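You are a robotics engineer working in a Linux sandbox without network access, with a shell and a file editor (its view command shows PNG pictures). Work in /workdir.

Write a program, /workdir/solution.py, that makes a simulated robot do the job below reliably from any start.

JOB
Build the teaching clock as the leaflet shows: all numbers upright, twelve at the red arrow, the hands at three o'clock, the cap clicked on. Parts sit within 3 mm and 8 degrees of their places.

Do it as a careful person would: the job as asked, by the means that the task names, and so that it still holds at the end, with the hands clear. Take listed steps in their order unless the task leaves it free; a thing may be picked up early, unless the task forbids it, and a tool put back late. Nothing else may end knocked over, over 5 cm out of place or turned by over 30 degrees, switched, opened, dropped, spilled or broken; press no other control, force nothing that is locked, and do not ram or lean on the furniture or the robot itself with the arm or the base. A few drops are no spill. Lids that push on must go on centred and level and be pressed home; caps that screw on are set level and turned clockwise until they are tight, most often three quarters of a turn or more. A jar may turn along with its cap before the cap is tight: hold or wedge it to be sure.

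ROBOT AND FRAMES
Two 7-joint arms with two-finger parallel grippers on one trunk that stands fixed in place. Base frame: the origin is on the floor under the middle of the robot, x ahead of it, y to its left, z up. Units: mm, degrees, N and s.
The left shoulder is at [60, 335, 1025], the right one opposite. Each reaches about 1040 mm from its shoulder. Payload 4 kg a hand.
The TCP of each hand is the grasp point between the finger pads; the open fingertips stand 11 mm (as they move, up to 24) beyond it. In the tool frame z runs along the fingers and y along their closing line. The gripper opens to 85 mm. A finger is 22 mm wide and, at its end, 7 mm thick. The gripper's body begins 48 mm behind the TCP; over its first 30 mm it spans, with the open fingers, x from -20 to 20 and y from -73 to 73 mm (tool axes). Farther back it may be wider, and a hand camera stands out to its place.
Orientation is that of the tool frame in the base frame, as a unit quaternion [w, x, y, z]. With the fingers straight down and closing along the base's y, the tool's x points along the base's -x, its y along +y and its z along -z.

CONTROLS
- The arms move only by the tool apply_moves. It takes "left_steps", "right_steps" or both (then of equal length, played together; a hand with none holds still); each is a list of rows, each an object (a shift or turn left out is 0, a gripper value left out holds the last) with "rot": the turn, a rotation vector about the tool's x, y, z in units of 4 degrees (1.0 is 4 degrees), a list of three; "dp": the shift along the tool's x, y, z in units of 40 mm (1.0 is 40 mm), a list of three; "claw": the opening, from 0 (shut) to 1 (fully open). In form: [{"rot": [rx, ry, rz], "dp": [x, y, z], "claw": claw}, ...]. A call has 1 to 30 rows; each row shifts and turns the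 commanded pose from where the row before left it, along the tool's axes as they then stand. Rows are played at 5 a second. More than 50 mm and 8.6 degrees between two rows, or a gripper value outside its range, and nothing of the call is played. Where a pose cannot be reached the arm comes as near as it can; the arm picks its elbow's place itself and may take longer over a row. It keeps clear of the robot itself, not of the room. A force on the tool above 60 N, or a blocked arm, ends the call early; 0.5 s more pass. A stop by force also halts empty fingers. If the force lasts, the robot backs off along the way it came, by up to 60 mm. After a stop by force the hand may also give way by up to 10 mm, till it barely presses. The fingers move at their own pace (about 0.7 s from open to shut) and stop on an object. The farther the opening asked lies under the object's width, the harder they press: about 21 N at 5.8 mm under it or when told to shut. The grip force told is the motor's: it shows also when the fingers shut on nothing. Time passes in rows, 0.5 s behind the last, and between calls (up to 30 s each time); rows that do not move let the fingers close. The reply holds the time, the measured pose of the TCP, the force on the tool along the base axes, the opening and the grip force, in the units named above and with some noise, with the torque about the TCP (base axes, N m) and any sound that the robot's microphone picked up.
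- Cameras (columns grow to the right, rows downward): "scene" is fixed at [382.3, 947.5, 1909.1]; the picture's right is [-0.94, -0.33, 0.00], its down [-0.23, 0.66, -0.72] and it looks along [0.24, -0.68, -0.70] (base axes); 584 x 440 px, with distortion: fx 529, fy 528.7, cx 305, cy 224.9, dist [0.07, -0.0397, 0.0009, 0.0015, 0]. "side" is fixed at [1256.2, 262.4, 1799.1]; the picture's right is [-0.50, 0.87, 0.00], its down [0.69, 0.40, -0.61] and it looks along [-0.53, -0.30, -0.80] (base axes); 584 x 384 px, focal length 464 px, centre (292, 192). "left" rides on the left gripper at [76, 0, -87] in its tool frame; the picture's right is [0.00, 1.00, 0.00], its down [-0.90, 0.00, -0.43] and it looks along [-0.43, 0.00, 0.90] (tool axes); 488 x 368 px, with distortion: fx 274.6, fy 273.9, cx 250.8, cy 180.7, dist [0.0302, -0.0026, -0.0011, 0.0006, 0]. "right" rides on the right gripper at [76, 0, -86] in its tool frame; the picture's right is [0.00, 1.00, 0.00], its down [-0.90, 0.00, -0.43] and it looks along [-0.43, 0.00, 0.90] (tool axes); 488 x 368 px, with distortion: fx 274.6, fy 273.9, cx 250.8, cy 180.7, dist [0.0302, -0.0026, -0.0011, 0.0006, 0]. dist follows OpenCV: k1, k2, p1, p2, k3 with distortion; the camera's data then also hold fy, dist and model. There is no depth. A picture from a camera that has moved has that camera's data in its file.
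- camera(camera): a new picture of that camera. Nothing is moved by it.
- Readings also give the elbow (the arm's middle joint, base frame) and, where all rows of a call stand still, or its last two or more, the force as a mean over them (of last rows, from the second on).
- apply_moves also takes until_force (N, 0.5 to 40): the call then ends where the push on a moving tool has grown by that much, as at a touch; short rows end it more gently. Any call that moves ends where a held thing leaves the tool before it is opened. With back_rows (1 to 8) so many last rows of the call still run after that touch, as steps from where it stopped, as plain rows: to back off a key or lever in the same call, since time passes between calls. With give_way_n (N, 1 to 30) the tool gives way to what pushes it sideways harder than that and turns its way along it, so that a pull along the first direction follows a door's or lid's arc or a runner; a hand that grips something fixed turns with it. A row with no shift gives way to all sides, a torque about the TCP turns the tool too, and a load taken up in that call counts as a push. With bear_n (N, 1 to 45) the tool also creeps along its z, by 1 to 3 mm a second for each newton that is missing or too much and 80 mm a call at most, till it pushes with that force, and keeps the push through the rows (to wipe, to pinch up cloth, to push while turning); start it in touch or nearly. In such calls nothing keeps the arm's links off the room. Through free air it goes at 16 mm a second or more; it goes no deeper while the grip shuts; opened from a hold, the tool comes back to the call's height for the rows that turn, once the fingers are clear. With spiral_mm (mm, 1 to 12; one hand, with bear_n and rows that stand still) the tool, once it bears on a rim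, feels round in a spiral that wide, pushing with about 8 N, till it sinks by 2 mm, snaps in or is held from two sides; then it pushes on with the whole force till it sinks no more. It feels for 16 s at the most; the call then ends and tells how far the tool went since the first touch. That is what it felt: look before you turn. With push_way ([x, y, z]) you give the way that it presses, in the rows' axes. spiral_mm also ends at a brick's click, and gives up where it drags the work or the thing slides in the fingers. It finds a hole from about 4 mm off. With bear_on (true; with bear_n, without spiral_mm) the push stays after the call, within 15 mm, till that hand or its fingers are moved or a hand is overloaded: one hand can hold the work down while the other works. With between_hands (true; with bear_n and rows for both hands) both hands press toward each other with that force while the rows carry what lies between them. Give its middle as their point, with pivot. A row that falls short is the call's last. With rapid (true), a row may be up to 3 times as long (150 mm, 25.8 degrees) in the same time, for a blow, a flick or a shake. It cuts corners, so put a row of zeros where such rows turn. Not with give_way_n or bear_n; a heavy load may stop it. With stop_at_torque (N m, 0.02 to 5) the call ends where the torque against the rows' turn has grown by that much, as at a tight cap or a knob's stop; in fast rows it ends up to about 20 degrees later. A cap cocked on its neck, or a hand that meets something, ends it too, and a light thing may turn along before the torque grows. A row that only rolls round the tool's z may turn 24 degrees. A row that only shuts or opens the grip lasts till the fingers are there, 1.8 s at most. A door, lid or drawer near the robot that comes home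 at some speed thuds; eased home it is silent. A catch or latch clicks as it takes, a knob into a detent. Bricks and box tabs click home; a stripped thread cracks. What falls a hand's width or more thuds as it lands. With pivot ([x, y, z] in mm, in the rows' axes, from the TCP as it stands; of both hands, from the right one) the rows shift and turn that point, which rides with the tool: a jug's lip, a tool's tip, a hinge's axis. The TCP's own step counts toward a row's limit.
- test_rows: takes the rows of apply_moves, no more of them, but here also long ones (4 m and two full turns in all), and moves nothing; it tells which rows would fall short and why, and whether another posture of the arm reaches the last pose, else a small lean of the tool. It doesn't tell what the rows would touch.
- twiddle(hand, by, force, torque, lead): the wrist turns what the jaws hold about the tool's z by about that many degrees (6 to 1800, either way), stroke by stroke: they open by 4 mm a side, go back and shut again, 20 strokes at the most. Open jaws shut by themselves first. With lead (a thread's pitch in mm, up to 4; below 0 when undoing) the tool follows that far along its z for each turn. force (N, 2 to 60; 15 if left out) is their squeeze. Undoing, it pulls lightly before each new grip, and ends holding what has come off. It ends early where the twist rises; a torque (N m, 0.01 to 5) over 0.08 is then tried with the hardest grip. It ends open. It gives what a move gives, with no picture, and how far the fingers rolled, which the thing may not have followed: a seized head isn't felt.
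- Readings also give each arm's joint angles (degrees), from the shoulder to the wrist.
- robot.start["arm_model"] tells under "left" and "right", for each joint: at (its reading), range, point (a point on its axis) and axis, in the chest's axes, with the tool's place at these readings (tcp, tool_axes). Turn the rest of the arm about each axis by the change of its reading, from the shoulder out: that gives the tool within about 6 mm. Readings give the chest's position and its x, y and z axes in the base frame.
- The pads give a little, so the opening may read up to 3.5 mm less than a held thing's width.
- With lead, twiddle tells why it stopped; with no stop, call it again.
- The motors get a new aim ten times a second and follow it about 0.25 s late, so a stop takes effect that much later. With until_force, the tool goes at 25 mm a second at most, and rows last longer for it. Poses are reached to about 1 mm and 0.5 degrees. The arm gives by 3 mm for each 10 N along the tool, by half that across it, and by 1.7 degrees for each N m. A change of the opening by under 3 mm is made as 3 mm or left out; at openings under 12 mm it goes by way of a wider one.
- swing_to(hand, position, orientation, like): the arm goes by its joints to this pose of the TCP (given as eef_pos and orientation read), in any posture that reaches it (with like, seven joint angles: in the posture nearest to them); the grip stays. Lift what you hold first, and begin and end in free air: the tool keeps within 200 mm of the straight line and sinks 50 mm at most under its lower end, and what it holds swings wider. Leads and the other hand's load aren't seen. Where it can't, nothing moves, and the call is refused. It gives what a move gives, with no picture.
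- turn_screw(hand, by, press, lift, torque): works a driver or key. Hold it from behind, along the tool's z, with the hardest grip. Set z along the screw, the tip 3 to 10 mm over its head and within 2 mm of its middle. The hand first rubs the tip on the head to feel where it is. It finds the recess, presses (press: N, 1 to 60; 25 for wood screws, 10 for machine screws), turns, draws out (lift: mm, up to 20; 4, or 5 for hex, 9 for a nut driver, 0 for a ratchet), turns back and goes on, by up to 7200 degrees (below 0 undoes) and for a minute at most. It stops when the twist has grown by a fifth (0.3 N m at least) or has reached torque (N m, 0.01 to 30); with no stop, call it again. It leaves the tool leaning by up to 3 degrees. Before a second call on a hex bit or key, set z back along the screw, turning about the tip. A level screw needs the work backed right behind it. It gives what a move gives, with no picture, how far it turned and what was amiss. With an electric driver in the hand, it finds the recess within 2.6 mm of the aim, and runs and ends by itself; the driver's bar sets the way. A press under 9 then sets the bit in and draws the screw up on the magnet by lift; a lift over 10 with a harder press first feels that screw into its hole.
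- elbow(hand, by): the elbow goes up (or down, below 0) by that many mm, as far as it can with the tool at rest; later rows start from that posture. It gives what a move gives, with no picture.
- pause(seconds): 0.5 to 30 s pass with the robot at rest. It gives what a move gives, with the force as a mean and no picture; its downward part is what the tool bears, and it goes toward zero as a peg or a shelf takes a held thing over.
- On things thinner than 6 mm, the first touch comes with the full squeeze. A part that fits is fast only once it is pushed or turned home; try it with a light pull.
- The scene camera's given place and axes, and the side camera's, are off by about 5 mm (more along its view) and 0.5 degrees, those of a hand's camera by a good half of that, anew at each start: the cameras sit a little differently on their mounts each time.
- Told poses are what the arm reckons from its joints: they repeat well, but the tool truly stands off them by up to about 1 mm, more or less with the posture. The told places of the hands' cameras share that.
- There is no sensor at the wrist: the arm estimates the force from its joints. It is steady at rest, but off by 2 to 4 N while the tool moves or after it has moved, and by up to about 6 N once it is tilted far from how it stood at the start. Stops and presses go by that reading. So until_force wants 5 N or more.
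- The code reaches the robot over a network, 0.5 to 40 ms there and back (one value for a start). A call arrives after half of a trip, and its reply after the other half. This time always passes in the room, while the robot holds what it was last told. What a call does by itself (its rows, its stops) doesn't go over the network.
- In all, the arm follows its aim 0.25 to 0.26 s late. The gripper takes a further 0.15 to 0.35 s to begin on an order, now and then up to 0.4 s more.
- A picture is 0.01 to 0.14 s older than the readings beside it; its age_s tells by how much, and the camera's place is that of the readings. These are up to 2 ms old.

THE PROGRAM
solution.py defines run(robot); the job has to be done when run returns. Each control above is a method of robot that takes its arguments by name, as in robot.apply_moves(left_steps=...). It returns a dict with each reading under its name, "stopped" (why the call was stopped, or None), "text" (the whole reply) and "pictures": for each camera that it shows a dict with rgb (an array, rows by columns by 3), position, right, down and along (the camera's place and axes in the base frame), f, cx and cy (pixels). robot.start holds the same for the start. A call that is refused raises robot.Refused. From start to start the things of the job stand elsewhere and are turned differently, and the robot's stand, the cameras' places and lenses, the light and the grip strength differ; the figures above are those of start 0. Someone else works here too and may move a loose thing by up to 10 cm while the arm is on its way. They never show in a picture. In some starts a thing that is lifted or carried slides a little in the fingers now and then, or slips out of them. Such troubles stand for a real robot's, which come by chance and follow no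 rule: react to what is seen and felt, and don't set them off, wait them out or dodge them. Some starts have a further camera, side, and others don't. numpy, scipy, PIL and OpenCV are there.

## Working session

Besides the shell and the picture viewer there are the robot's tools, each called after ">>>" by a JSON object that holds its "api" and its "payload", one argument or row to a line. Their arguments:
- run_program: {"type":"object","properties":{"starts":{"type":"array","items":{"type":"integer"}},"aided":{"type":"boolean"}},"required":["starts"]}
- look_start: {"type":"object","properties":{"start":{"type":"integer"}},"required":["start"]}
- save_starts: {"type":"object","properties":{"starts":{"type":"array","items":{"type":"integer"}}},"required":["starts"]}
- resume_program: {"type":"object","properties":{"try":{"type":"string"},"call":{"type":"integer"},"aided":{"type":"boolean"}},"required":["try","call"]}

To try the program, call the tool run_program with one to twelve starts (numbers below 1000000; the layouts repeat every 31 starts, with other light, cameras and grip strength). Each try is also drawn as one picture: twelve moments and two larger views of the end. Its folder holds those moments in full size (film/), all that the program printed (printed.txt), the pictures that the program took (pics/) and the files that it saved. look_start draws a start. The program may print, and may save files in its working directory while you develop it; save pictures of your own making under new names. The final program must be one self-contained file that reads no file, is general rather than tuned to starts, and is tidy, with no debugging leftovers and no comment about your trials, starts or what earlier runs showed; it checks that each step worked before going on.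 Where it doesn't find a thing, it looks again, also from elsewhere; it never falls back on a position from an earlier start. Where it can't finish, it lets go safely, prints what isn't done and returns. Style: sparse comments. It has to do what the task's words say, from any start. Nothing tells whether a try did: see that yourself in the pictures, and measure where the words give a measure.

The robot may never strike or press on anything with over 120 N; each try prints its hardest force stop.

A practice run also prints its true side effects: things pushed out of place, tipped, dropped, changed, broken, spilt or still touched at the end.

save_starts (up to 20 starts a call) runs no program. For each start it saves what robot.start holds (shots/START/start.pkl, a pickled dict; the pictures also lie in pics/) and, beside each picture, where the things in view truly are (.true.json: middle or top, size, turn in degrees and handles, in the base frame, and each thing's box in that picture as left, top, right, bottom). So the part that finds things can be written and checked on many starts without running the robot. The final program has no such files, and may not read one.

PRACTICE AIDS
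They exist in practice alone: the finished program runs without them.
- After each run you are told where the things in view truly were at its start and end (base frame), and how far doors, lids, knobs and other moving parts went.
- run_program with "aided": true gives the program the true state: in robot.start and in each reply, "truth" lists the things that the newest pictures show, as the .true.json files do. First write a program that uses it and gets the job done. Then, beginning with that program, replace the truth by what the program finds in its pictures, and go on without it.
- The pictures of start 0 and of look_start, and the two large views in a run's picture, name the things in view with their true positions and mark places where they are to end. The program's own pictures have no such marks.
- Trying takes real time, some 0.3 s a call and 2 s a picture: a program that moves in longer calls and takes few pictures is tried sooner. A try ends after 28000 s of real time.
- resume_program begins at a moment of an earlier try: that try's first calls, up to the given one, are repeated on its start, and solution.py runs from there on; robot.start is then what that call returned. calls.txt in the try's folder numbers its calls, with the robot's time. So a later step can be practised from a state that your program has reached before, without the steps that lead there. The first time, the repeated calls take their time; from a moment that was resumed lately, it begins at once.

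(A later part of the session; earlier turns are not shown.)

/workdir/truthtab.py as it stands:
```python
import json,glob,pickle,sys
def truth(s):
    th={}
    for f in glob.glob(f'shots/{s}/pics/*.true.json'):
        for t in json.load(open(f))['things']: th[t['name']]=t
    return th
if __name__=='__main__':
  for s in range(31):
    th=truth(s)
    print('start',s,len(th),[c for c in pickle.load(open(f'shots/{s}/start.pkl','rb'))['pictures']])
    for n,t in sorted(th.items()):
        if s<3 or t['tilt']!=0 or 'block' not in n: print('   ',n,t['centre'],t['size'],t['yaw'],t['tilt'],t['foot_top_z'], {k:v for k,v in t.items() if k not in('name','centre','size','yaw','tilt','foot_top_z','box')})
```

>>> {"api": "run_program", "payload": {
  "starts": [0],
  "aided": true
}}

```text
start 0: the program ran to its end; ended at 38 s after 20 calls; force stops 0; side effects: none; picture: runs/004_start0/film.png
truly, at the start (base frame, mm): teaching clock face middle [666.0, 49.0, 878.0], turned -93.0 degrees; number seven block middle [586.0, 427.0, 872.0], turned -146.0 degrees; number two block middle [676.0, 343.0, 872.0], turned -48.0 degrees; number twelve block middle [719.0, 209.0, 863.0], turned 17.0 degrees; number nine block middle [793.0, 242.0, 872.0], turned -102.0 degrees; number four block middle [756.0, 290.0, 872.0], turned 69.0 degrees; number five block middle [543.0, 362.0, 860.0], turned 144.0 degrees; number one block middle [638.0, -122.0, 872.0], turned -34.0 degrees; number ten block middle [634.0, -337.0, 872.0], turned -103.0 degrees; number six block middle [695.0, -292.0, 872.0], turned 104.0 degrees; number eleven block middle [748.0, -337.0, 872.0], turned 16.0 degrees; number three block middle [559.0, -273.0, 868.0], turned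 -128.0 degrees; number eight block middle [693.0, -219.0, 872.0], turned 136.0 degrees; hour hand middle [777.0, 412.0, 865.0], turned -72.0 degrees; minute hand middle [741.0, -154.0, 865.0], turned -87.0 degrees; axle cap middle [796.0, -280.0, 867.0], turned 166.0 degrees
truly, at the end (base frame, mm): teaching clock face middle [666.0, 49.0, 878.0], turned -93.0 degrees; number seven block middle [585.0, 427.0, 872.0], turned -146.0 degrees; number two block middle [676.0, 343.0, 872.0], turned -48.0 degrees; number twelve block middle [719.0, 209.0, 863.0], turned 17.0 degrees; number nine block middle [793.0, 242.0, 872.0], turned -102.0 degrees; number four block middle [756.0, 290.0, 872.0], turned 69.0 degrees; number five block middle [543.0, 362.0, 860.0], turned 144.0 degrees; number one block middle [638.0, -122.0, 872.0], turned -34.0 degrees; number ten block middle [634.0, -337.0, 872.0], turned -103.0 degrees; number six block middle [695.0, -292.0, 872.0], turned 104.0 degrees; number eleven block middle [748.0, -337.0, 872.0], turned 16.0 degrees; number three block middle [559.0, -273.0, 868.0], turned -128.0 degrees; number eight block middle [693.0, -219.0, 872.0], turned 136.0 degrees; hour hand middle [777.0, 412.0, 865.0], turned -72.0 degrees; minute hand middle [741.0, -154.0, 865.0], turned -87.0 degrees; axle cap middle [796.0, -280.0, 867.0], turned 166.0 degrees
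ght_finger_force: 0.1
right_joint angles: [-24.5, 53.4, -66.7, 75.6, 44.9, 84.9, 140.6]
right_elbow: [360.1, -477.1, 1279.9]
chest position: [-0.0, -0.1, 1024.8]
chest axes: [[1.0, 0.0, 0.0], [0.0, 1.0, 0.0], [0.0, 0.0, 1.0]]
taken
clock: 29.6
left_eef_pos: [414.0, 200.1, 1162.9]
left_orientation: [0.0, 0.0, 1.0, 0.0]
left_force: [0.9, 1.5, -1.1]
left_torque: [-0.31, 0.2, 0.08]
left_gripper_width: 85.0
left_finger_force: 0.1
left_joint angles: [-1.0, 10.4, -26.6, 74.7, 4.7, 95.9, 155.2]
left_elbow: [133.0, 337.2, 1438.9]
right_eef_pos: [473.6, -273.0, 1131.6]
right_orientation: [-0.015, -0.001, 1.0, 0.0]
right_force: [1.3, 1.4, -2.7]
right_torque: [-0.02, 0.14, -0.07]
right_gripper_width: 85.0
right_finger_force: 0.0
right_joint angles: [-33.0, 30.4, -74.3, 71.1, 28.6, 100.0, 145.9]
right_elbow: [228.9, -452.2, 1391.0]
chest position: [-0.0, -0.1, 1024.8]
chest axes: [[1.0, 0.0, 0.0], [0.0, 1.0, 0.0], [0.0, 0.0, 1.0]]
taken
refused it found no way there; nothing moved
refused it found no way there; nothing moved
clock: 33.8
left_eef_pos: [754.5, 240.3, 932.2]
left_orientation: [-0.002, -0.001, 1.0, -0.001]
left_force: [-0.3, 0.5, -0.1]
left_torque: [-0.15, 0.05, 0.04]
left_gripper_width: 85.0
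left_finger_force: 0.1
left_joint angles: [6.5, 70.8, -17.9, 5.7, 17.2, 104.0, 171.6]
left_elbow: [455.0, 291.0, 1164.9]
right_eef_pos: [473.3, -273.2, 1130.5]
right_orientation: [-0.016, -0.001, 1.0, 0.0]
right_force: [0.9, 1.6, -2.3]
right_torque: [-0.12, 0.14, -0.06]
right_gripper_width: 85.0
right_finger_force: 0.1
right_joint angles: [-33.0, 30.5, -74.2, 71.1, 28.6, 100.0, 145.9]
right_elbow: [229.1, -451.9, 1390.0]
chest position: [-0.0, -0.1, 1024.8]
chest axes: [[1.0, 0.0, 0.0], [0.0, 1.0, 0.0], [0.0, 0.0, 1.0]]
taken
refused it found no way there; nothing moved
clock: 37.9
left_eef_pos: [564.8, 390.3, 933.0]
left_orientation: [-0.003, 0.0, 1.0, 0.0]
left_force: [1.2, 0.8, -0.8]
left_torque: [-0.08, 0.24, 0.02]
left_gripper_width: 85.0
left_finger_force: 0.0
left_joint angles: [-42.5, 58.3, -81.5, 81.5, 57.2, 87.6, 144.1]
left_elbow: [313.9, 576.9, 1252.1]
right_eef_pos: [473.2, -273.1, 1130.5]
right_orientation: [-0.016, -0.001, 1.0, 0.0]
right_force: [1.1, 1.6, -2.1]
right_torque: [-0.17, 0.14, -0.01]
right_gripper_width: 85.0
right_finger_force: 0.1
right_joint angles: [-33.0, 30.5, -74.2, 71.1, 28.6, 100.0, 145.9]
right_elbow: [229.1, -451.9, 1390.0]
chest position: [-0.0, -0.1, 1024.8]
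chest axes: [[1.0, 0.0, 0.0], [0.0, 1.0, 0.0], [0.0, 0.0, 1.0]]
taken
```

```bash
cd /workdir; ls runs/004_start0 runs/004_start0/pics; cat runs/004_start0/calls.txt | cut -c1-200; head -c 1500 runs/004_start0/printed.txt; cat > mont.py <<'E'
import cv2,sys,numpy as np
def mont(files,out,cols=3,scale=1.0,label=True):
    ims=[cv2.imread(f) if isinstance(f,str) else f for f in files]
    h=max(i.shape[0] for i in ims); w=max(i.shape[1] for i in ims)
    o=[]
    for f,i in zip(files,ims):
        c=np.zeros((h,w,3),np.uint8); c[:i.shape[0],:i.shape[1]]=i
        c=cv2.resize(c,None,fx=scale,fy=scale,interpolation=cv2.INTER_CUBIC if scale>1 else cv2.INTER_AREA)
        if label and isinstance(f,str): cv2.putText(c,f.split('/')[-1],(3,12),0,0.45,(255,255,0),1)
        o.append(c)
    while len(o)%cols: o.append(np.zeros_like(o[0]))
    cv2.imwrite(out,np.vstack([np.hstack(o[r:r+cols]) for r in range(0,len(o),cols)]))
if __name__=='__main__':
    mont(sys.argv[4:],sys.argv[1],int(sys.argv[2]),float(sys.argv[3]))
E
```

```text
runs/004_start0:
calls.txt
film
film.png
pics
printed.txt
solution.py

runs/004_start0/pics:
000_left.json
000_left.png
000_right.json
000_right.png
000_scene.json
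000_scene.png
000_side.json
000_side.png
003_right.json
003_right.png
005_right.json
005_right.png
008_right.json
008_right.png
010_right.json
010_right.png
014_right.json
014_right.png
016_right.json
016_right.png
021_left.json
021_left.png
024_left.json
024_left.png
1 9.3 s swing_to
2 9.4 s camera
3 10.7 s swing_to
4 10.7 s camera
5 22.3 s swing_to
6 22.3 s camera
7 24.1 s swing_to
8 24.1 s camera
9 27.8 s swing_to
10 27.8 s camera
11 29.6 s swing_to
12 29.6 s camera
13 33.8 s swing_to
14 33.8 s camera
15 37.9 s swing_to
16 37.9 s camera
[{'name': 'teaching clock face', 'centre': [666.0, 49.0, 878.0], 'size': [248.0, 248.0, 56.0], 'yaw': -93.0, 'tilt': 0, 'foot_top_z': [850.0, 905.0]}, {'name': 'number seven block', 'centre': [586.0, 427.0, 872.0], 'size': [28.0, 32.0, 26.0], 'yaw': -146.0, 'tilt': 0, 'foot_top_z': [859.0, 885.0]}, {'name': 'number two block', 'centre': [676.0, 343.0, 872.0], 'size': [21.0, 32.0, 26.0], 'yaw': -48.0, 'tilt': 0, 'foot_top_z': [859.0, 885.0]}, {'name': 'number twelve block', 'centre': [719.0, 209.0, 863.0], 'size': [26.0, 26.0, 26.0], 'yaw': 17.0, 'tilt': 90, 'foot_top_z': [850.0, 876.0]}, {'name': 'number nine block', 'centre': [793.0, 242.0, 872.0], 'size': [26.0, 26.0, 26.0], 'yaw': -102.0, 'tilt': 0, 'foot_top_z': [859.0, 885.0]}, {'name': 'number four block', 'centre': [756.0, 290.0, 872.0], 'size': [28.0, 32.0, 26.0], 'yaw': 69.0, 'tilt': 0, 'foot_top_z': [859.0, 885.0]}, {'name': 'number five block', 'centre': [543.0, 362.0, 860.0], 'size': [21.0, 32.0, 26.0], 'yaw': 144.0, 'tilt': 90, 'foot_top_z': [850.0, 871.0]}, {'name': 'number one block', 'centre': [638.0, -122.0, 872.0], 'size': [28.0, 32.0, 26.0], 'yaw': -34.0, 'tilt': 0, 'foot_top_z': [859.0, 885.0]}, {'name': 'number ten block', 'centre': [634.0, -337.0, 872.0], 'size':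 [28.0, 32.0, 26.0], 'yaw': -103.0, 'tilt': 0, 'foot_top_z': [859.0, 885.0]}, {'name': 'number six block', 'centre': [695.0, -292.0, 872.0], 'size': [26.0, 26.0, 26.0], 'yaw': 104.0, 'tilt': 0, 'foot_top_z': [859.0, 885.0]}, {'name': 'number elev
```

```bash
cd /workdir; python3 mont.py tmp/a.png 2 2 runs/004_start0/pics/00[35]_right.png; python3 mont.py tmp/b.png 2 1.8 runs/004_start0/pics/{008,010,014}_right.png runs/004_start0/pics/02*_left.png runs/004_start0/pics/016_right.png
```

```text
(no output)
```

View /workdir/tmp/a.png

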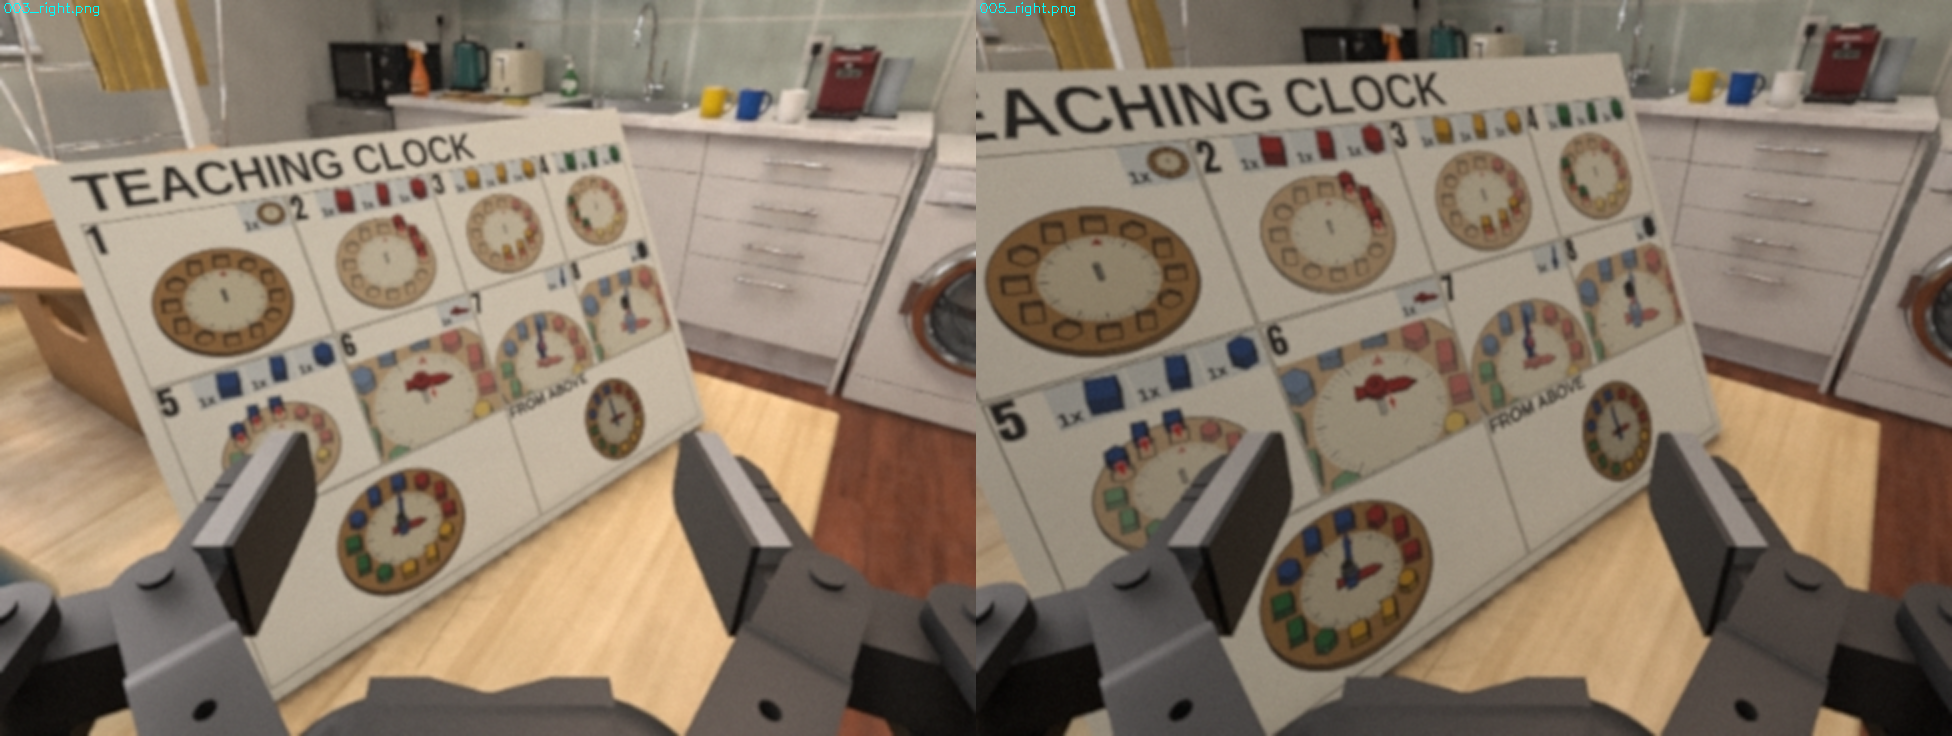

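View /workdir/tmp/b.png

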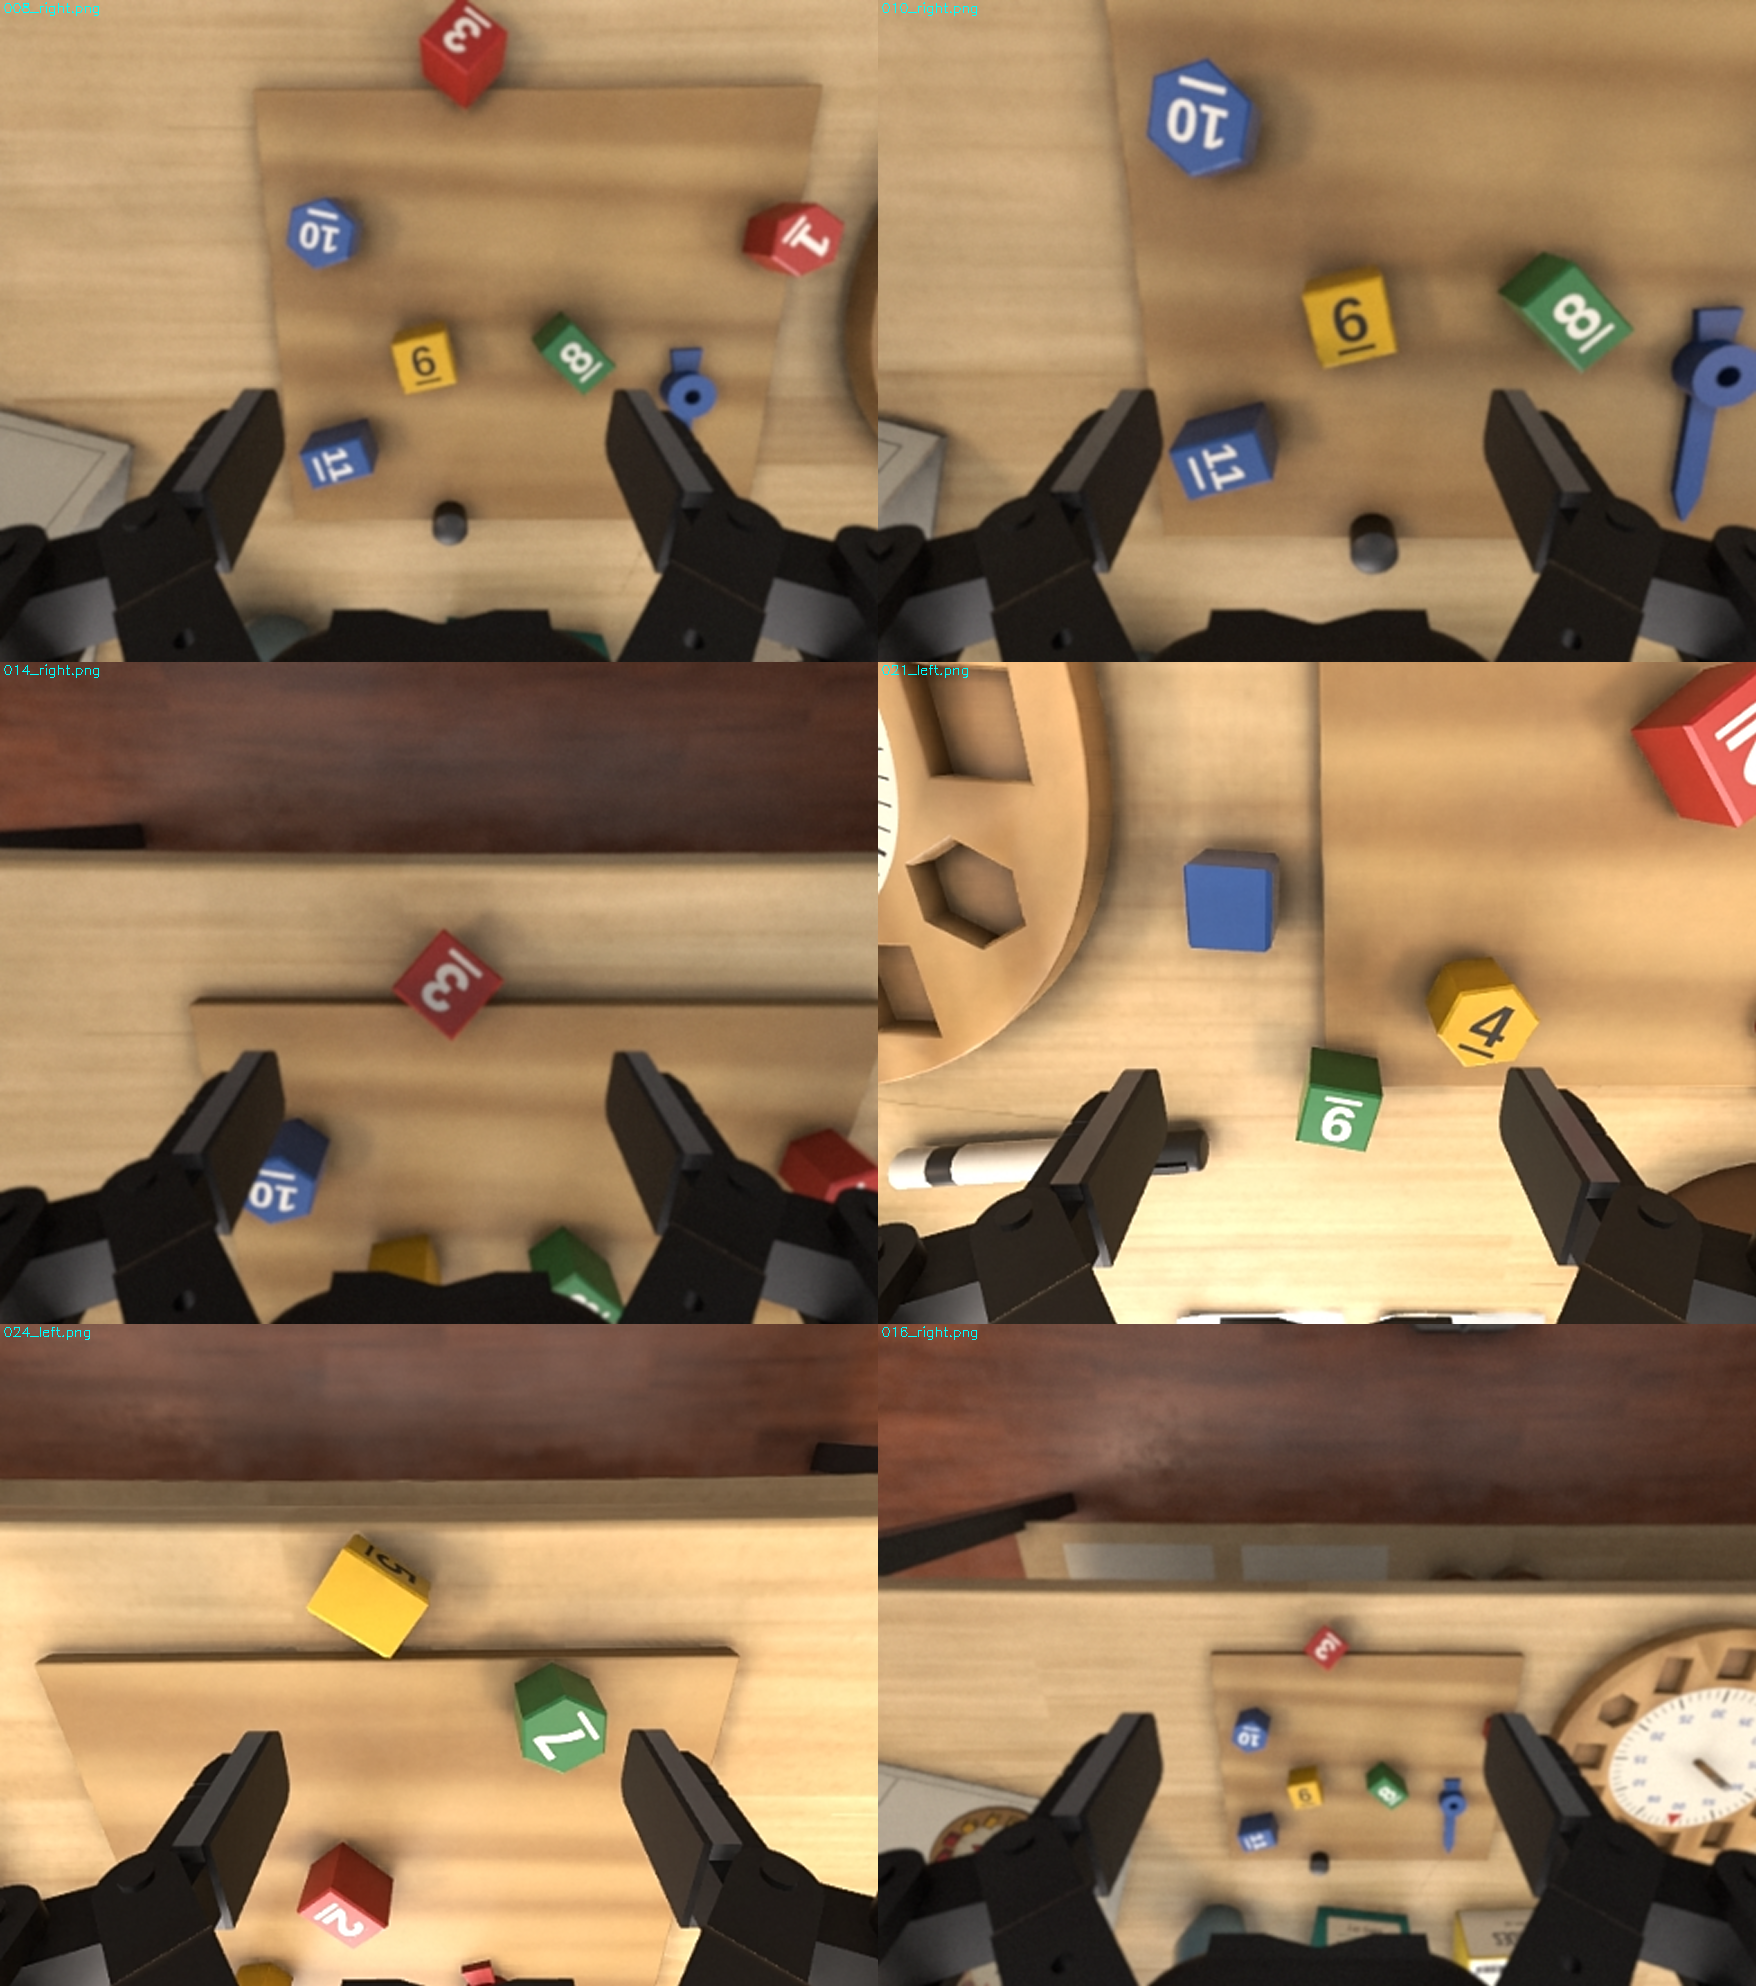

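```bash
cd /workdir
python3 -c "
import pickle,numpy as np
for s in range(0,31):
    d=pickle.load(open(f'shots/{s}/start.pkl','rb'))
    print(s,d['left_eef_pos'],np.round(d['left_joint angles']).astype(int),d['right_eef_pos'],np.round(d['right_joint angles']).astype(int),list(d['pictures'])[3:])
m=d['arm_model']['left'];P=np.array(m['point'])
print(np.linalg.norm(P[3]-P[1]),np.linalg.norm(P[5]-P[3]),np.linalg.norm(m['tcp']-P[5]))
"
```

```text
0 [414.0, 200.1, 1162.9] [ -1  10 -27  75   5  96 155] [410.4, -206.4, 1117.3] [-30  18 -69  83  17  90 143] ['side']
1 [407.1, 213.5, 1157.5] [-18  11 -46  77   8  95 153] [355.3, -122.5, 1155.1] [ 34   6  -1  80   0  94 145] ['side']
2 [423.4, 179.9, 1117.5] [-14  16 -50  80  12  89 145] [403.7, -220.7, 1171.5] [-22  11 -50  75   8  97 154] ['side']
3 [387.1, 247.1, 1190.4] [-34   9 -58  75   7 100 158] [368.3, -78.8, 1144.5] [ 38  12  -1  76   0  93 141] ['side']
4 [358.0, 115.6, 1144.8] [ 26   8 -11  80   1  92 143] [394.6, -236.1, 1131.2] [-45  22 -88  85  23  94 139] ['side']
5 [294.9, 584.3, 1119.4] [ -46    4    1   88    0   87 -132] [363.9, -96.0, 1165.1] [ 37  10   0  74   0  96 142] ['side']
6 [381.9, 256.1, 1170.1] [  4   3  -9  81   0  96 167] [359.4, -111.0, 1190.1] [ 33   9  -4  71   0 101 144] ['side']
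7 [434.2, 151.1, 1128.8] [ -2  18 -39  74  11  92 144] [411.8, -204.4, 1166.8] [-13  12 -42  74   8  97 152] ['side']
8 [434.3, 152.5, 1117.3] [  5  16 -28  77   8  89 147] [343.8, -153.6, 1198.1] [ 28   4  -4  75   0 101 148] ['side']
9 [442.5, 125.1, 1112.6] [  7  19 -32  74  10  90 143] [397.4, -231.6, 1169.5] [130 -19  90  80  20 100 143] ['side']
10 [432.5, 155.5, 1143.3] [  6  15 -27  72   7  94 148] [412.2, -204.0, 1096.4] [-30  20 -69  87  18  86 141] ['side']
11 [342.7, 155.6, 1184.9] [ 33   3   1  78   0  99 149] [424.2, -177.2, 1100.8] [-16  18 -53  82  14  87 143] ['side']
12 [355.8, 123.7, 1195.5] [ 31   7  -4  71   0 102 145] [350.4, -136.9, 1183.6] [ 34   5   1  76   0  99 147] ['side']
13 [429.6, 162.8, 1124.1] [ -4  16 -40  77  10  90 146] [390.3, -243.6, 1110.5] [-48  23 -90  89  23  91 138] ['side']
14 [412.8, 203.4, 1148.3] [  7   9 -16  78   2  93 158] [442.9, -122.1, 1130.9] [  8  19 -30  70  10  93 143] ['side']
15 [368.2, 78.7, 1167.6] [ 25  13 -19  70   4  98 137] [317.3, -202.1, 1199.0] [ 32  -3   6  81   0 102 153] ['side']
16 [397.0, 232.5, 1175.1] [-32  12 -62  76  10  98 153] [367.0, -83.1, 1160.8] [ 39  11   0  73   0  96 141] ['side']
17 [437.4, 140.8, 1108.8] [  5  17 -30  77   9  88 145] [342.7, -155.2, 1180.3] [ 31   3   0  79   0  98 149] ['side']
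18 [361.0, 285.3, 1168.5] [104 -19  70  87  18  99 148] [376.3, -18.4, 1146.4] [ 44  18   0  66   0  96 135] ['side']
19 [300.3, 583.7, 1167.0] [ -23    5   27   80   -2   96 -130] [428.4, -167.7, 1124.5] [ -2  15 -35  78   9  90 148] ['side']
20 [422.0, 182.0, 1109.5] [  2  12 -26  82   5  87 152] [292.8, -591.3, 1171.6] [ -20    5   33   79   -3   97 -128] ['side']
21 [452.4, 302.1, 1130.6] [-45  31 -85  77  31  98 145] [451.0, -93.1, 1072.1] [ 18  22 -21  76   8  83 142] ['side']
22 [425.6, 174.6, 1119.3] [-18  20 -60  79  17  91 140] [317.3, -567.1, 1158.8] [ -34    5   10   81   -1   94 -136] ['side']
23 [441.4, 129.9, 1096.0] [  8  18 -28  77   8  86 144] [380.7, -258.3, 1161.5] [124 -28  72  85  28 103 133] ['side']
24 [406.6, 214.4, 1156.9] [ -2   8 -25  78   4  94 158] [432.7, -154.7, 1112.0] [  1  16 -33  78   9  88 147] ['side']
25 [353.5, 128.4, 1194.8] [ 32   7  -3  72   0 101 145] [391.9, -240.9, 1190.1] [-43  19 -84  74  20 104 143] ['side']
26 [398.2, 230.0, 1180.5] [ -4   7 -24  75   3  98 161] [447.0, -108.8, 1110.9] [ 12  20 -27  72   9  90 142] ['side']
27 [367.5, 76.6, 1163.1] [ 38  12  -1  71   0  97 140] [400.8, -225.4, 1107.7] [-39  18 -76  88  18  88 144] ['side']
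28 [342.7, 154.3, 1192.7] [ 25   4  -8  76   0 101 148] [430.2, -162.9, 1097.8] [ -9  18 -46  81  13  86 143] ['side']
29 [320.8, 563.4, 1191.2] [ -17    6   29   75   -2  101 -135] [407.0, -214.1, 1145.1] [-31  16 -68  79  15  94 146] ['side']
30 [299.8, 585.1, 1196.9] [ -31    6   18   73   -2  102 -131] [346.6, -147.1, 1163.2] [  9   5 -26  80   2  95 146] ['side']
420.7227234176923 314.51985628891543 309.50016155084637
```

```bash
cd /workdir; cat > ex_base.py <<'E'
import numpy as np, pickle, json, time
from scipy.spatial.transform import Rotation as Rot
np.set_printoptions(precision=2,suppress=True,linewidth=200)
def q2R(q): return Rot.from_quat([q[1],q[2],q[3],q[0]]).as_matrix()
def R2q(R):
    x,y,z,w=Rot.from_matrix(R).as_quat(); return [w,x,y,z]
def rv(v): return Rot.from_rotvec(v,degrees=True).as_matrix()
DOWN=np.diag([1.,-1,-1])
SH={'left':np.array([60,335,1025.]),'right':np.array([60,-335,1025.])}
def wrap(a): return (a+180)%360-180
def azim(h,p,z):
    w=p-309.5*z-SH[h]; return np.degrees(np.arctan2(w[1],w[0]))
def split(h,p,R):
    z=R[:,2]; ax=np.cross([0,0,-1],z); s=np.linalg.norm(ax)
    lean=ax/max(s,1e-9)*np.degrees(np.arctan2(s,-z[2]))
    x=rv(-lean)@R[:,0]
    return np.r_[p,lean[:2],wrap(np.degrees(np.arctan2(x[1],x[0]))-azim(h,p,z))]
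def join(h,v):
    L=rv([v[3],v[4],0]); return v[:3],L@rv([0,0,v[5]+azim(h,v[:3],-L[:,2])])@DOWN
def outward(h,p,lean,roll=0,side=0):
    p=np.array(p,float); d=p-SH[h]; a=np.arctan2(d[1],d[0])
    return join(h,np.r_[p,lean*np.sin(a)+side*np.cos(a),-lean*np.cos(a)+side*np.sin(a),roll])
class B:
    def __init__(s,robot): s.r=robot; s.last=robot.start; s.log=[]
    def pose(s,h): return np.array(s.last[h+'_eef_pos']),q2R(s.last[h+'_orientation'])
    def go(s,h,p,R,claw=None,step=45,**kw):
        p0,R0=s.pose(h); a=split(h,p0,R0); b=split(h,np.array(p,float),R)
        n=max(1,int(np.ceil(max(np.linalg.norm(b[:3]-a[:3])/step,np.degrees(Rot.from_matrix(R0.T@R).magnitude())/7.5,np.linalg.norm(b[3:]-a[3:])/7.5))))
        while True:
            rows=[];pp,Rp=p0,R0
            for i in range(1,n+1):
                pi,Ri=join(h,a+(b-a)*i/n)
                rows.append({'dp':(Rp.T@(pi-pp)/40).tolist(),'rot':(Rot.from_matrix(Rp.T@Ri).as_rotvec(degrees=True)/4).tolist()})
                if claw is not None: rows[-1]['claw']=claw
                pp,Rp=pi,Ri
            if max(np.linalg.norm(r['rot']) for r in rows)<2.1: break
            n+=1
        t=time.time(); c=s.last['clock']
        for k in range(0,n,30):
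            s.last=s.r.apply_moves(**{h+'_steps':rows[k:k+30]},**kw)
            if s.last['stopped']: print('STOP',s.last['stopped']); break
        p1,R1=s.pose(h)
        print(h,'rows',n,'sim %.1f real %.1f'%(s.last['clock']-c,time.time()-t),'err',p1-p,Rot.from_matrix(R1@R.T).as_rotvec(degrees=True),'roll %.0f'%b[5],s.last[h+'_joint angles'],list(s.last.get('pictures',{})))
    def snap(s,h,tag=''):
        t=time.time()
        s.last=s.r.camera(camera=h); s.log.append((tag,h,s.last)); print('pic',len(s.log)-1,tag,'%.1f'%(time.time()-t))
    def save(s): pickle.dump(s.log,open('log.pkl','wb'))
E
cat ex_base.py > solution.py; cat >> solution.py <<'E'
def run(robot):
    b=B(robot)
    T={t['name']:np.array(t['centre']) for t in robot.start['truth']}
    b.go('right',*outward('right',[380,-480,1120],10))
    print(b.last['text'])
    F=T['teaching clock face']*[1,1,0]+[0,0,870]
    h='left'
    def view(h,t,dist,lean,roll,tag,side=0,claw=None):
        p,R=outward(h,t,lean,roll,side)
        eye=np.array(t)-dist*(R@np.array([-.3,0,.954]))
        b.go(h,eye-R@[76,0,-87],R,claw); b.snap(h,tag)
    view(h,F,300,20,0,'face')
    view(h,F,220,25,0,'face')
    view(h,F,220,20,90,'face')
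    view(h,F,220,20,-90,'face')
    view(h,F,220,10,150,'face')
    view(h,F+[-90,20,0],165,18,0,'face')
    view(h,F+[-60,80,0],165,18,0,'face')
    view(h,F+[60,60,0],165,25,0,'face')
    for n in ['number twelve block','number five block','number four block','number two block','hour hand']:
        view(h,T[n],150,20,0,n)
        view(h,T[n],150,45,0,n)
        view(h,T[n],150,20,100,n,side=20)
    b.go(h,*outward(h,[500,150,1050],0,0))
    for c in [0.75,0.5,0.3,0.1,0]:
        b.go(h,*b.pose(h),claw=c); b.last=robot.pause(seconds=1); b.snap(h,'claw%g'%c); print(b.last['left_gripper_width'])
    b.go(h,*outward(h,[380,480,1120],10),claw=1)
    h='right'
    for n in ['axle cap','minute hand']:
        view(h,T[n],145,25,0,n)
        view(h,T[n],145,55,0,n)
        view(h,T[n],145,25,100,n,side=20)
    b.save()
E
```

```text
(no output)
```

>>> {"api": "run_program", "payload": {
  "starts": [0],
  "aided": true
}}

```text
start 0: the program crashed; ended at 11 s after 3 calls; force stops 0; side effects: none; picture: runs/005_start0/film.png
truly, at the start (base frame, mm): teaching clock face middle [666.0, 49.0, 878.0], turned -93.0 degrees; number seven block middle [586.0, 427.0, 872.0], turned -146.0 degrees; number two block middle [676.0, 343.0, 872.0], turned -48.0 degrees; number twelve block middle [719.0, 209.0, 863.0], turned 17.0 degrees; number nine block middle [793.0, 242.0, 872.0], turned -102.0 degrees; number four block middle [756.0, 290.0, 872.0], turned 69.0 degrees; number five block middle [543.0, 362.0, 860.0], turned 144.0 degrees; number one block middle [638.0, -122.0, 872.0], turned -34.0 degrees; number ten block middle [634.0, -337.0, 872.0], turned -103.0 degrees; number six block middle [695.0, -292.0, 872.0], turned 104.0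 degrees; number eleven block middle [748.0, -337.0, 872.0], turned 16.0 degrees; number three block middle [559.0, -273.0, 868.0], turned -128.0 degrees; number eight block middle [693.0, -219.0, 872.0], turned 136.0 degrees; hour hand middle [777.0, 412.0, 865.0], turned -72.0 degrees; minute hand middle [741.0, -154.0, 865.0], turned -87.0 degrees; axle cap middle [796.0, -280.0, 867.0], turned 166.0 degrees
truly, at the end (base frame, mm): teaching clock face middle [666.0, 49.0, 878.0], turned -93.0 degrees; number seven block middle [586.0, 427.0, 872.0], turned -146.0 degrees; number two block middle [676.0, 343.0, 872.0], turned -48.0 degrees; number twelve block middle [719.0, 209.0, 863.0], turned 17.0 degrees; number nine block middle [793.0, 242.0, 872.0], turned -102.0 degrees; number four block middle [756.0, 290.0, 872.0], turned 69.0 degrees; number five block middle [543.0, 362.0, 860.0], turned 144.0 degrees; number one block middle [638.0, -122.0, 872.0], turned -34.0 degrees; number ten block middle [634.0, -337.0, 872.0], turned -103.0 degrees; number six block middle [695.0, -292.0, 872.0], turned 104.0 degrees; number eleven block middle [748.0, -337.0, 872.0], turned 16.0 degrees; number three block middle [559.0, -273.0, 868.0], turned -128.0 degrees; number eight block middle [693.0, -219.0, 872.0], turned 136.0 degrees; hour hand middle [777.0, 412.0, 865.0], turned -72.0 degrees; minute hand middle [741.0, -154.0, 865.0], turned -87.0 degrees; axle cap middle [796.0, -280.0, 867.0], turned 166.0 degrees
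right rows 26 sim 5.8 real 4.4 err [-0.8 -0.6 -0.5] [ 0.03 -0.11 -0.09] roll 0 [-57.3, -1.4, -30.3, 95.1, -1.2, 76.1, 2.7] []
clock: 5.8
left_eef_pos: [414.0, 200.2, 1162.9]
left_orientation: [0.0, 0.0, 1.0, 0.0]
left_force: [-0.4, 0.2, -1.1]
left_torque: [-0.08, -0.1, 0.0]
left_gripper_width: 85.0
left_finger_force: 0.1
left_joint angles: [-1.0, 10.4, -26.6, 74.7, 4.7, 95.9, 155.2]
left_elbow: [133.0, 337.2, 1438.9]
right_eef_pos: [379.2, -480.6, 1119.5]
right_orientation: [0.018, 0.973, -0.211, 0.086]
right_force: [-0.9, -0.2, 0.3]
right_torque: [0.22, -0.19, -0.08]
right_gripper_width: 85.0
right_finger_force: 0.0
right_joint angles: [-57.3, -1.4, -30.3, 95.1, -1.2, 76.1, 2.7]
right_elbow: [47.3, -322.1, 1444.9]
right joints allow a turn about the tool's z of: [170.0, -170.0]
chest position: [-0.0, -0.1, 1024.8]
chest axes: [[1.0, 0.0, 0.0], [0.0, 1.0, 0.0], [0.0, 0.0, 1.0]]
left rows 22 sim 4.9 real 4.3 err [ 0.72 -0.36 -0.18] [-0.1   0.19  0.13] roll 0 [24.3, 27.9, -0.3, 70.0, -0.3, 62.2, 0.7] []
pic 0 face 0.7
Traceback (most recent call last):
  File "solution.py", line 60, in run
    view(h,F,220,25,0,'face')
    ~~~~^^^^^^^^^^^^^^^^^^^^^
  File "solution.py", line 58, in view
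    b.go(h,eye-R@[76,0,-87],R,claw); b.snap(h,tag)
    ~~~~^^^^^^^^^^^^^^^^^^^^^^^^^^^
  File "solution.py", line 27, in go
    p0,R0=s.pose(h); a=split(h,p0,R0); b=split(h,np.array(p,float),R)
          ~~~~~~^^^
  File "solution.py", line 25, in pose
    def pose(s,h): return np.array(s.last[h+'_eef_pos']),q2R(s.last[h+'_orientation'])
                                   ~~~~~~^^^^^^^^^^^^^^
KeyError: 'left_eef_pos'
```

```bash
cd /workdir; ls runs; ls runs/005*/; cat runs/005*/printed.txt
```

```text
003_start9
004_start0
005_start0
calls.txt
film
film.png
pics
printed.txt
solution.py
right rows 26 sim 5.8 real 4.4 err [-0.8 -0.6 -0.5] [ 0.03 -0.11 -0.09] roll 0 [-57.3, -1.4, -30.3, 95.1, -1.2, 76.1, 2.7] []
clock: 5.8
left_eef_pos: [414.0, 200.2, 1162.9]
left_orientation: [0.0, 0.0, 1.0, 0.0]
left_force: [-0.4, 0.2, -1.1]
left_torque: [-0.08, -0.1, 0.0]
left_gripper_width: 85.0
left_finger_force: 0.1
left_joint angles: [-1.0, 10.4, -26.6, 74.7, 4.7, 95.9, 155.2]
left_elbow: [133.0, 337.2, 1438.9]
right_eef_pos: [379.2, -480.6, 1119.5]
right_orientation: [0.018, 0.973, -0.211, 0.086]
right_force: [-0.9, -0.2, 0.3]
right_torque: [0.22, -0.19, -0.08]
right_gripper_width: 85.0
right_finger_force: 0.0
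right_joint angles: [-57.3, -1.4, -30.3, 95.1, -1.2, 76.1, 2.7]
right_elbow: [47.3, -322.1, 1444.9]
right joints allow a turn about the tool's z of: [170.0, -170.0]
chest position: [-0.0, -0.1, 1024.8]
chest axes: [[1.0, 0.0, 0.0], [0.0, 1.0, 0.0], [0.0, 0.0, 1.0]]
left rows 22 sim 4.9 real 4.3 err [ 0.72 -0.36 -0.18] [-0.1   0.19  0.13] roll 0 [24.3, 27.9, -0.3, 70.0, -0.3, 62.2, 0.7] []
pic 0 face 0.7
Traceback (most recent call last):
  File "solution.py", line 60, in run
    view(h,F,220,25,0,'face')
    ~~~~^^^^^^^^^^^^^^^^^^^^^
  File "solution.py", line 58, in view
    b.go(h,eye-R@[76,0,-87],R,claw); b.snap(h,tag)
    ~~~~^^^^^^^^^^^^^^^^^^^^^^^^^^^
  File "solution.py", line 27, in go
    p0,R0=s.pose(h); a=split(h,p0,R0); b=split(h,np.array(p,float),R)
          ~~~~~~^^^
  File "solution.py", line 25, in pose
    def pose(s,h): return np.array(s.last[h+'_eef_pos']),q2R(s.last[h+'_orientation'])
                                   ~~~~~~^^^^^^^^^^^^^^
KeyError: 'left_eef_pos'
```

```bash
cd /workdir; for f in ex_base.py solution.py; do sed -i "s/s.last=s.r.camera(camera=h); s.log.append((tag,h,s.last))/c=s.r.camera(camera=h); s.log.append((tag,h,c,s.last))/" $f; done
```

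```text
(no output)
```

>>> {"api": "run_program", "payload": {
  "starts": [0],
  "aided": true
}}

```text
start 0: the program ran to its end; ended at 117 s after 77 calls; force stops 0; side effects: hours right is still touched; hours is still touched; picture: runs/006_start0/film.png
truly, at the start (base frame, mm): teaching clock face middle [666.0, 49.0, 878.0], turned -93.0 degrees; number seven block middle [586.0, 427.0, 872.0], turned -146.0 degrees; number two block middle [676.0, 343.0, 872.0], turned -48.0 degrees; number twelve block middle [719.0, 209.0, 863.0], turned 17.0 degrees; number nine block middle [793.0, 242.0, 872.0], turned -102.0 degrees; number four block middle [756.0, 290.0, 872.0], turned 69.0 degrees; number five block middle [543.0, 362.0, 860.0], turned 144.0 degrees; number one block middle [638.0, -122.0, 872.0], turned -34.0 degrees; number ten block middle [634.0, -337.0, 872.0], turned -103.0 degrees; number six block middle [695.0, -292.0, 872.0], turned 104.0 degrees; number eleven block middle [748.0, -337.0, 872.0], turned 16.0 degrees; number three block middle [559.0, -273.0, 868.0], turned -128.0 degrees; number eight block middle [693.0, -219.0, 872.0], turned 136.0 degrees; hour hand middle [777.0, 412.0, 865.0], turned -72.0 degrees; minute hand middle [741.0, -154.0, 865.0], turned -87.0 degrees; axle cap middle [796.0, -280.0, 867.0], turned 166.0 degrees
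truly, at the end (base frame, mm): teaching clock face middle [666.0, 48.0, 878.0], turned -93.0 degrees; number seven block middle [586.0, 427.0, 872.0], turned -146.0 degrees; number two block middle [673.0, 346.0, 872.0], turned -47.0 degrees; number twelve block middle [719.0, 209.0, 863.0], turned 17.0 degrees; number nine block middle [793.0, 242.0, 872.0], turned -102.0 degrees; number four block middle [756.0, 290.0, 872.0], turned 69.0 degrees; number five block middle [543.0, 362.0, 860.0], turned 144.0 degrees; number one block middle [661.0, -255.0, 872.0], turned -28.0 degrees; number ten block middle [664.0, -444.0, 872.0], turned -100.0 degrees; number six block middle [728.0, -403.0, 872.0], turned 106.0 degrees; number eleven block middle [800.0, -439.0, 872.0], turned 42.0 degrees; number three block middle [562.0, -285.0, 863.0], turned -165.0 degrees; number eight block middle [679.0, -279.0, 872.0], turned 153.0 degrees; hour hand middle [777.0, 412.0, 865.0], turned -72.0 degrees; minute hand middle [764.0, -242.0, 865.0], turned -74.0 degrees; axle cap middle [823.0, -362.0, 867.0], turned 172.0 degrees
 rows 15 sim 3.6 real 2.5 err [ 0.06  0.02 -0.06] [0.07 0.26 0.17] roll 106 [-18.3, 59.5, -72.7, 84.7, -95.6, -86.1, 28.7] []
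pic 19 number two block 0.7
left rows 15 sim 3.5 real 2.2 err [ 1.24 -0.84  0.59] [-0.33 -0.21 -0.25] roll 0 [-37.1, 69.4, -85.6, 71.6, -98.1, -76.9, 138.7] []
pic 20 hour hand 0.5
left rows 4 sim 1.4 real 0.9 err [-1.26  0.48 -0.65] [ 0.25 -0.1   0.18] roll 0 [-47.4, 68.5, -77.7, 105.4, -61.6, -56.8, 100.0] []
pic 21 hour hand 0.5
left rows 15 sim 3.6 real 2.5 err [0.99 0.57 0.3 ] [-0.19 -0.04  0.14] roll 105 [-16.5, 69.5, -75.5, 58.9, -86.8, -89.1, 43.3] []
pic 22 hour hand 0.7
left rows 17 sim 4.0 real 2.5 err [-1.4  0.4  0.7] [ 0.16  0.2  -0.26] roll 0 [-15.2, 52.2, -94.1, 74.8, -126.3, -102.8, 138.1] []
left rows 1 sim 1.1 real 0.7 err [ 0.1  0.3 -1. ] [ 0.14  0.09 -0.  ] roll -0 [-15.2, 52.3, -94.1, 74.9, -126.2, -102.7, 138.0] []
pic 23 claw0.75 0.6
64.4
left rows 1 sim 1.2 real 0.9 err [0. 0. 0.] [0. 0. 0.] roll -0 [-15.2, 52.3, -94.1, 74.9, -126.2, -102.7, 138.0] []
pic 24 claw0.5 0.5
42.5
left rows 1 sim 1.2 real 0.7 err [0. 0. 0.] [0. 0. 0.] roll -0 [-15.2, 52.3, -94.1, 74.9, -126.2, -102.7, 138.0] []
pic 25 claw0.3 0.5
25.4
left rows 1 sim 1.1 real 0.8 err [0. 0. 0.] [0. 0. 0.] roll -0 [-15.2, 52.3, -94.1, 74.9, -126.2, -102.7, 138.0] []
pic 26 claw0.1 0.5
8.6
left rows 1 sim 1.1 real 0.8 err [0. 0. 0.] [0. 0. 0.] roll -0 [-15.2, 52.3, -94.1, 74.9, -126.2, -102.7, 138.0] []
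pic 27 claw0 0.5
0.0
left rows 9 sim 2.4 real 1.7 err [-0.2  0.2 -0.3] [-0.7  -0.24  0.01] roll 0 [-84.3, 44.2, -119.5, 94.5, -132.8, -100.2, 126.6] []
right rows 11 sim 3.5 real 2.3 err [-0.29  0.21  1.11] [-0.13 -0.21  0.04] roll 0 [-12.8, 46.2, -31.4, 76.9, 36.4, 40.1, -24.7] []
pic 28 axle cap 0.9
right rows 4 sim 2.1 real 3.4 err [ 5.62 -3.08 27.08] [-1.77 -2.35 -0.2 ] roll 0 [28.1, 45.4, 36.1, 112.0, 26.6, -34.4, -40.4] []
pic 29 axle cap 0.6
right rows 15 sim 3.7 real 12.2 err [ -6.2    3.14 -20.27] [1.6  2.76 0.09] roll 105 [0.4, 54.1, 25.1, 63.2, 124.0, -61.2, -46.8] []
pic 30 axle cap 0.8
right rows 15 sim 4.3 real 8.6 err [-0.37 -0.06 -9.59] [ 0.36 -0.47  0.25] roll 0 [42.4, 46.6, 50.3, 88.2, 121.9, -43.5, -136.4] []
pic 31 minute hand 0.5
right rows 4 sim 2.8 real 3.0 err [2.95 1.99 9.28] [-0.83 -0.25  0.21] roll 0 [46.9, 49.4, 48.3, 118.4, 32.8, -42.8, -52.2] []
pic 32 minute hand 0.8
right rows 15 sim 3.5 real 8.1 err [-3.17 -0.48 -9.74] [ 1.07  0.75 -0.41] roll 105 [21.4, 53.0, 45.7, 75.3, 106.4, -66.9, -34.7] []
pic 33 minute hand 0.6
```

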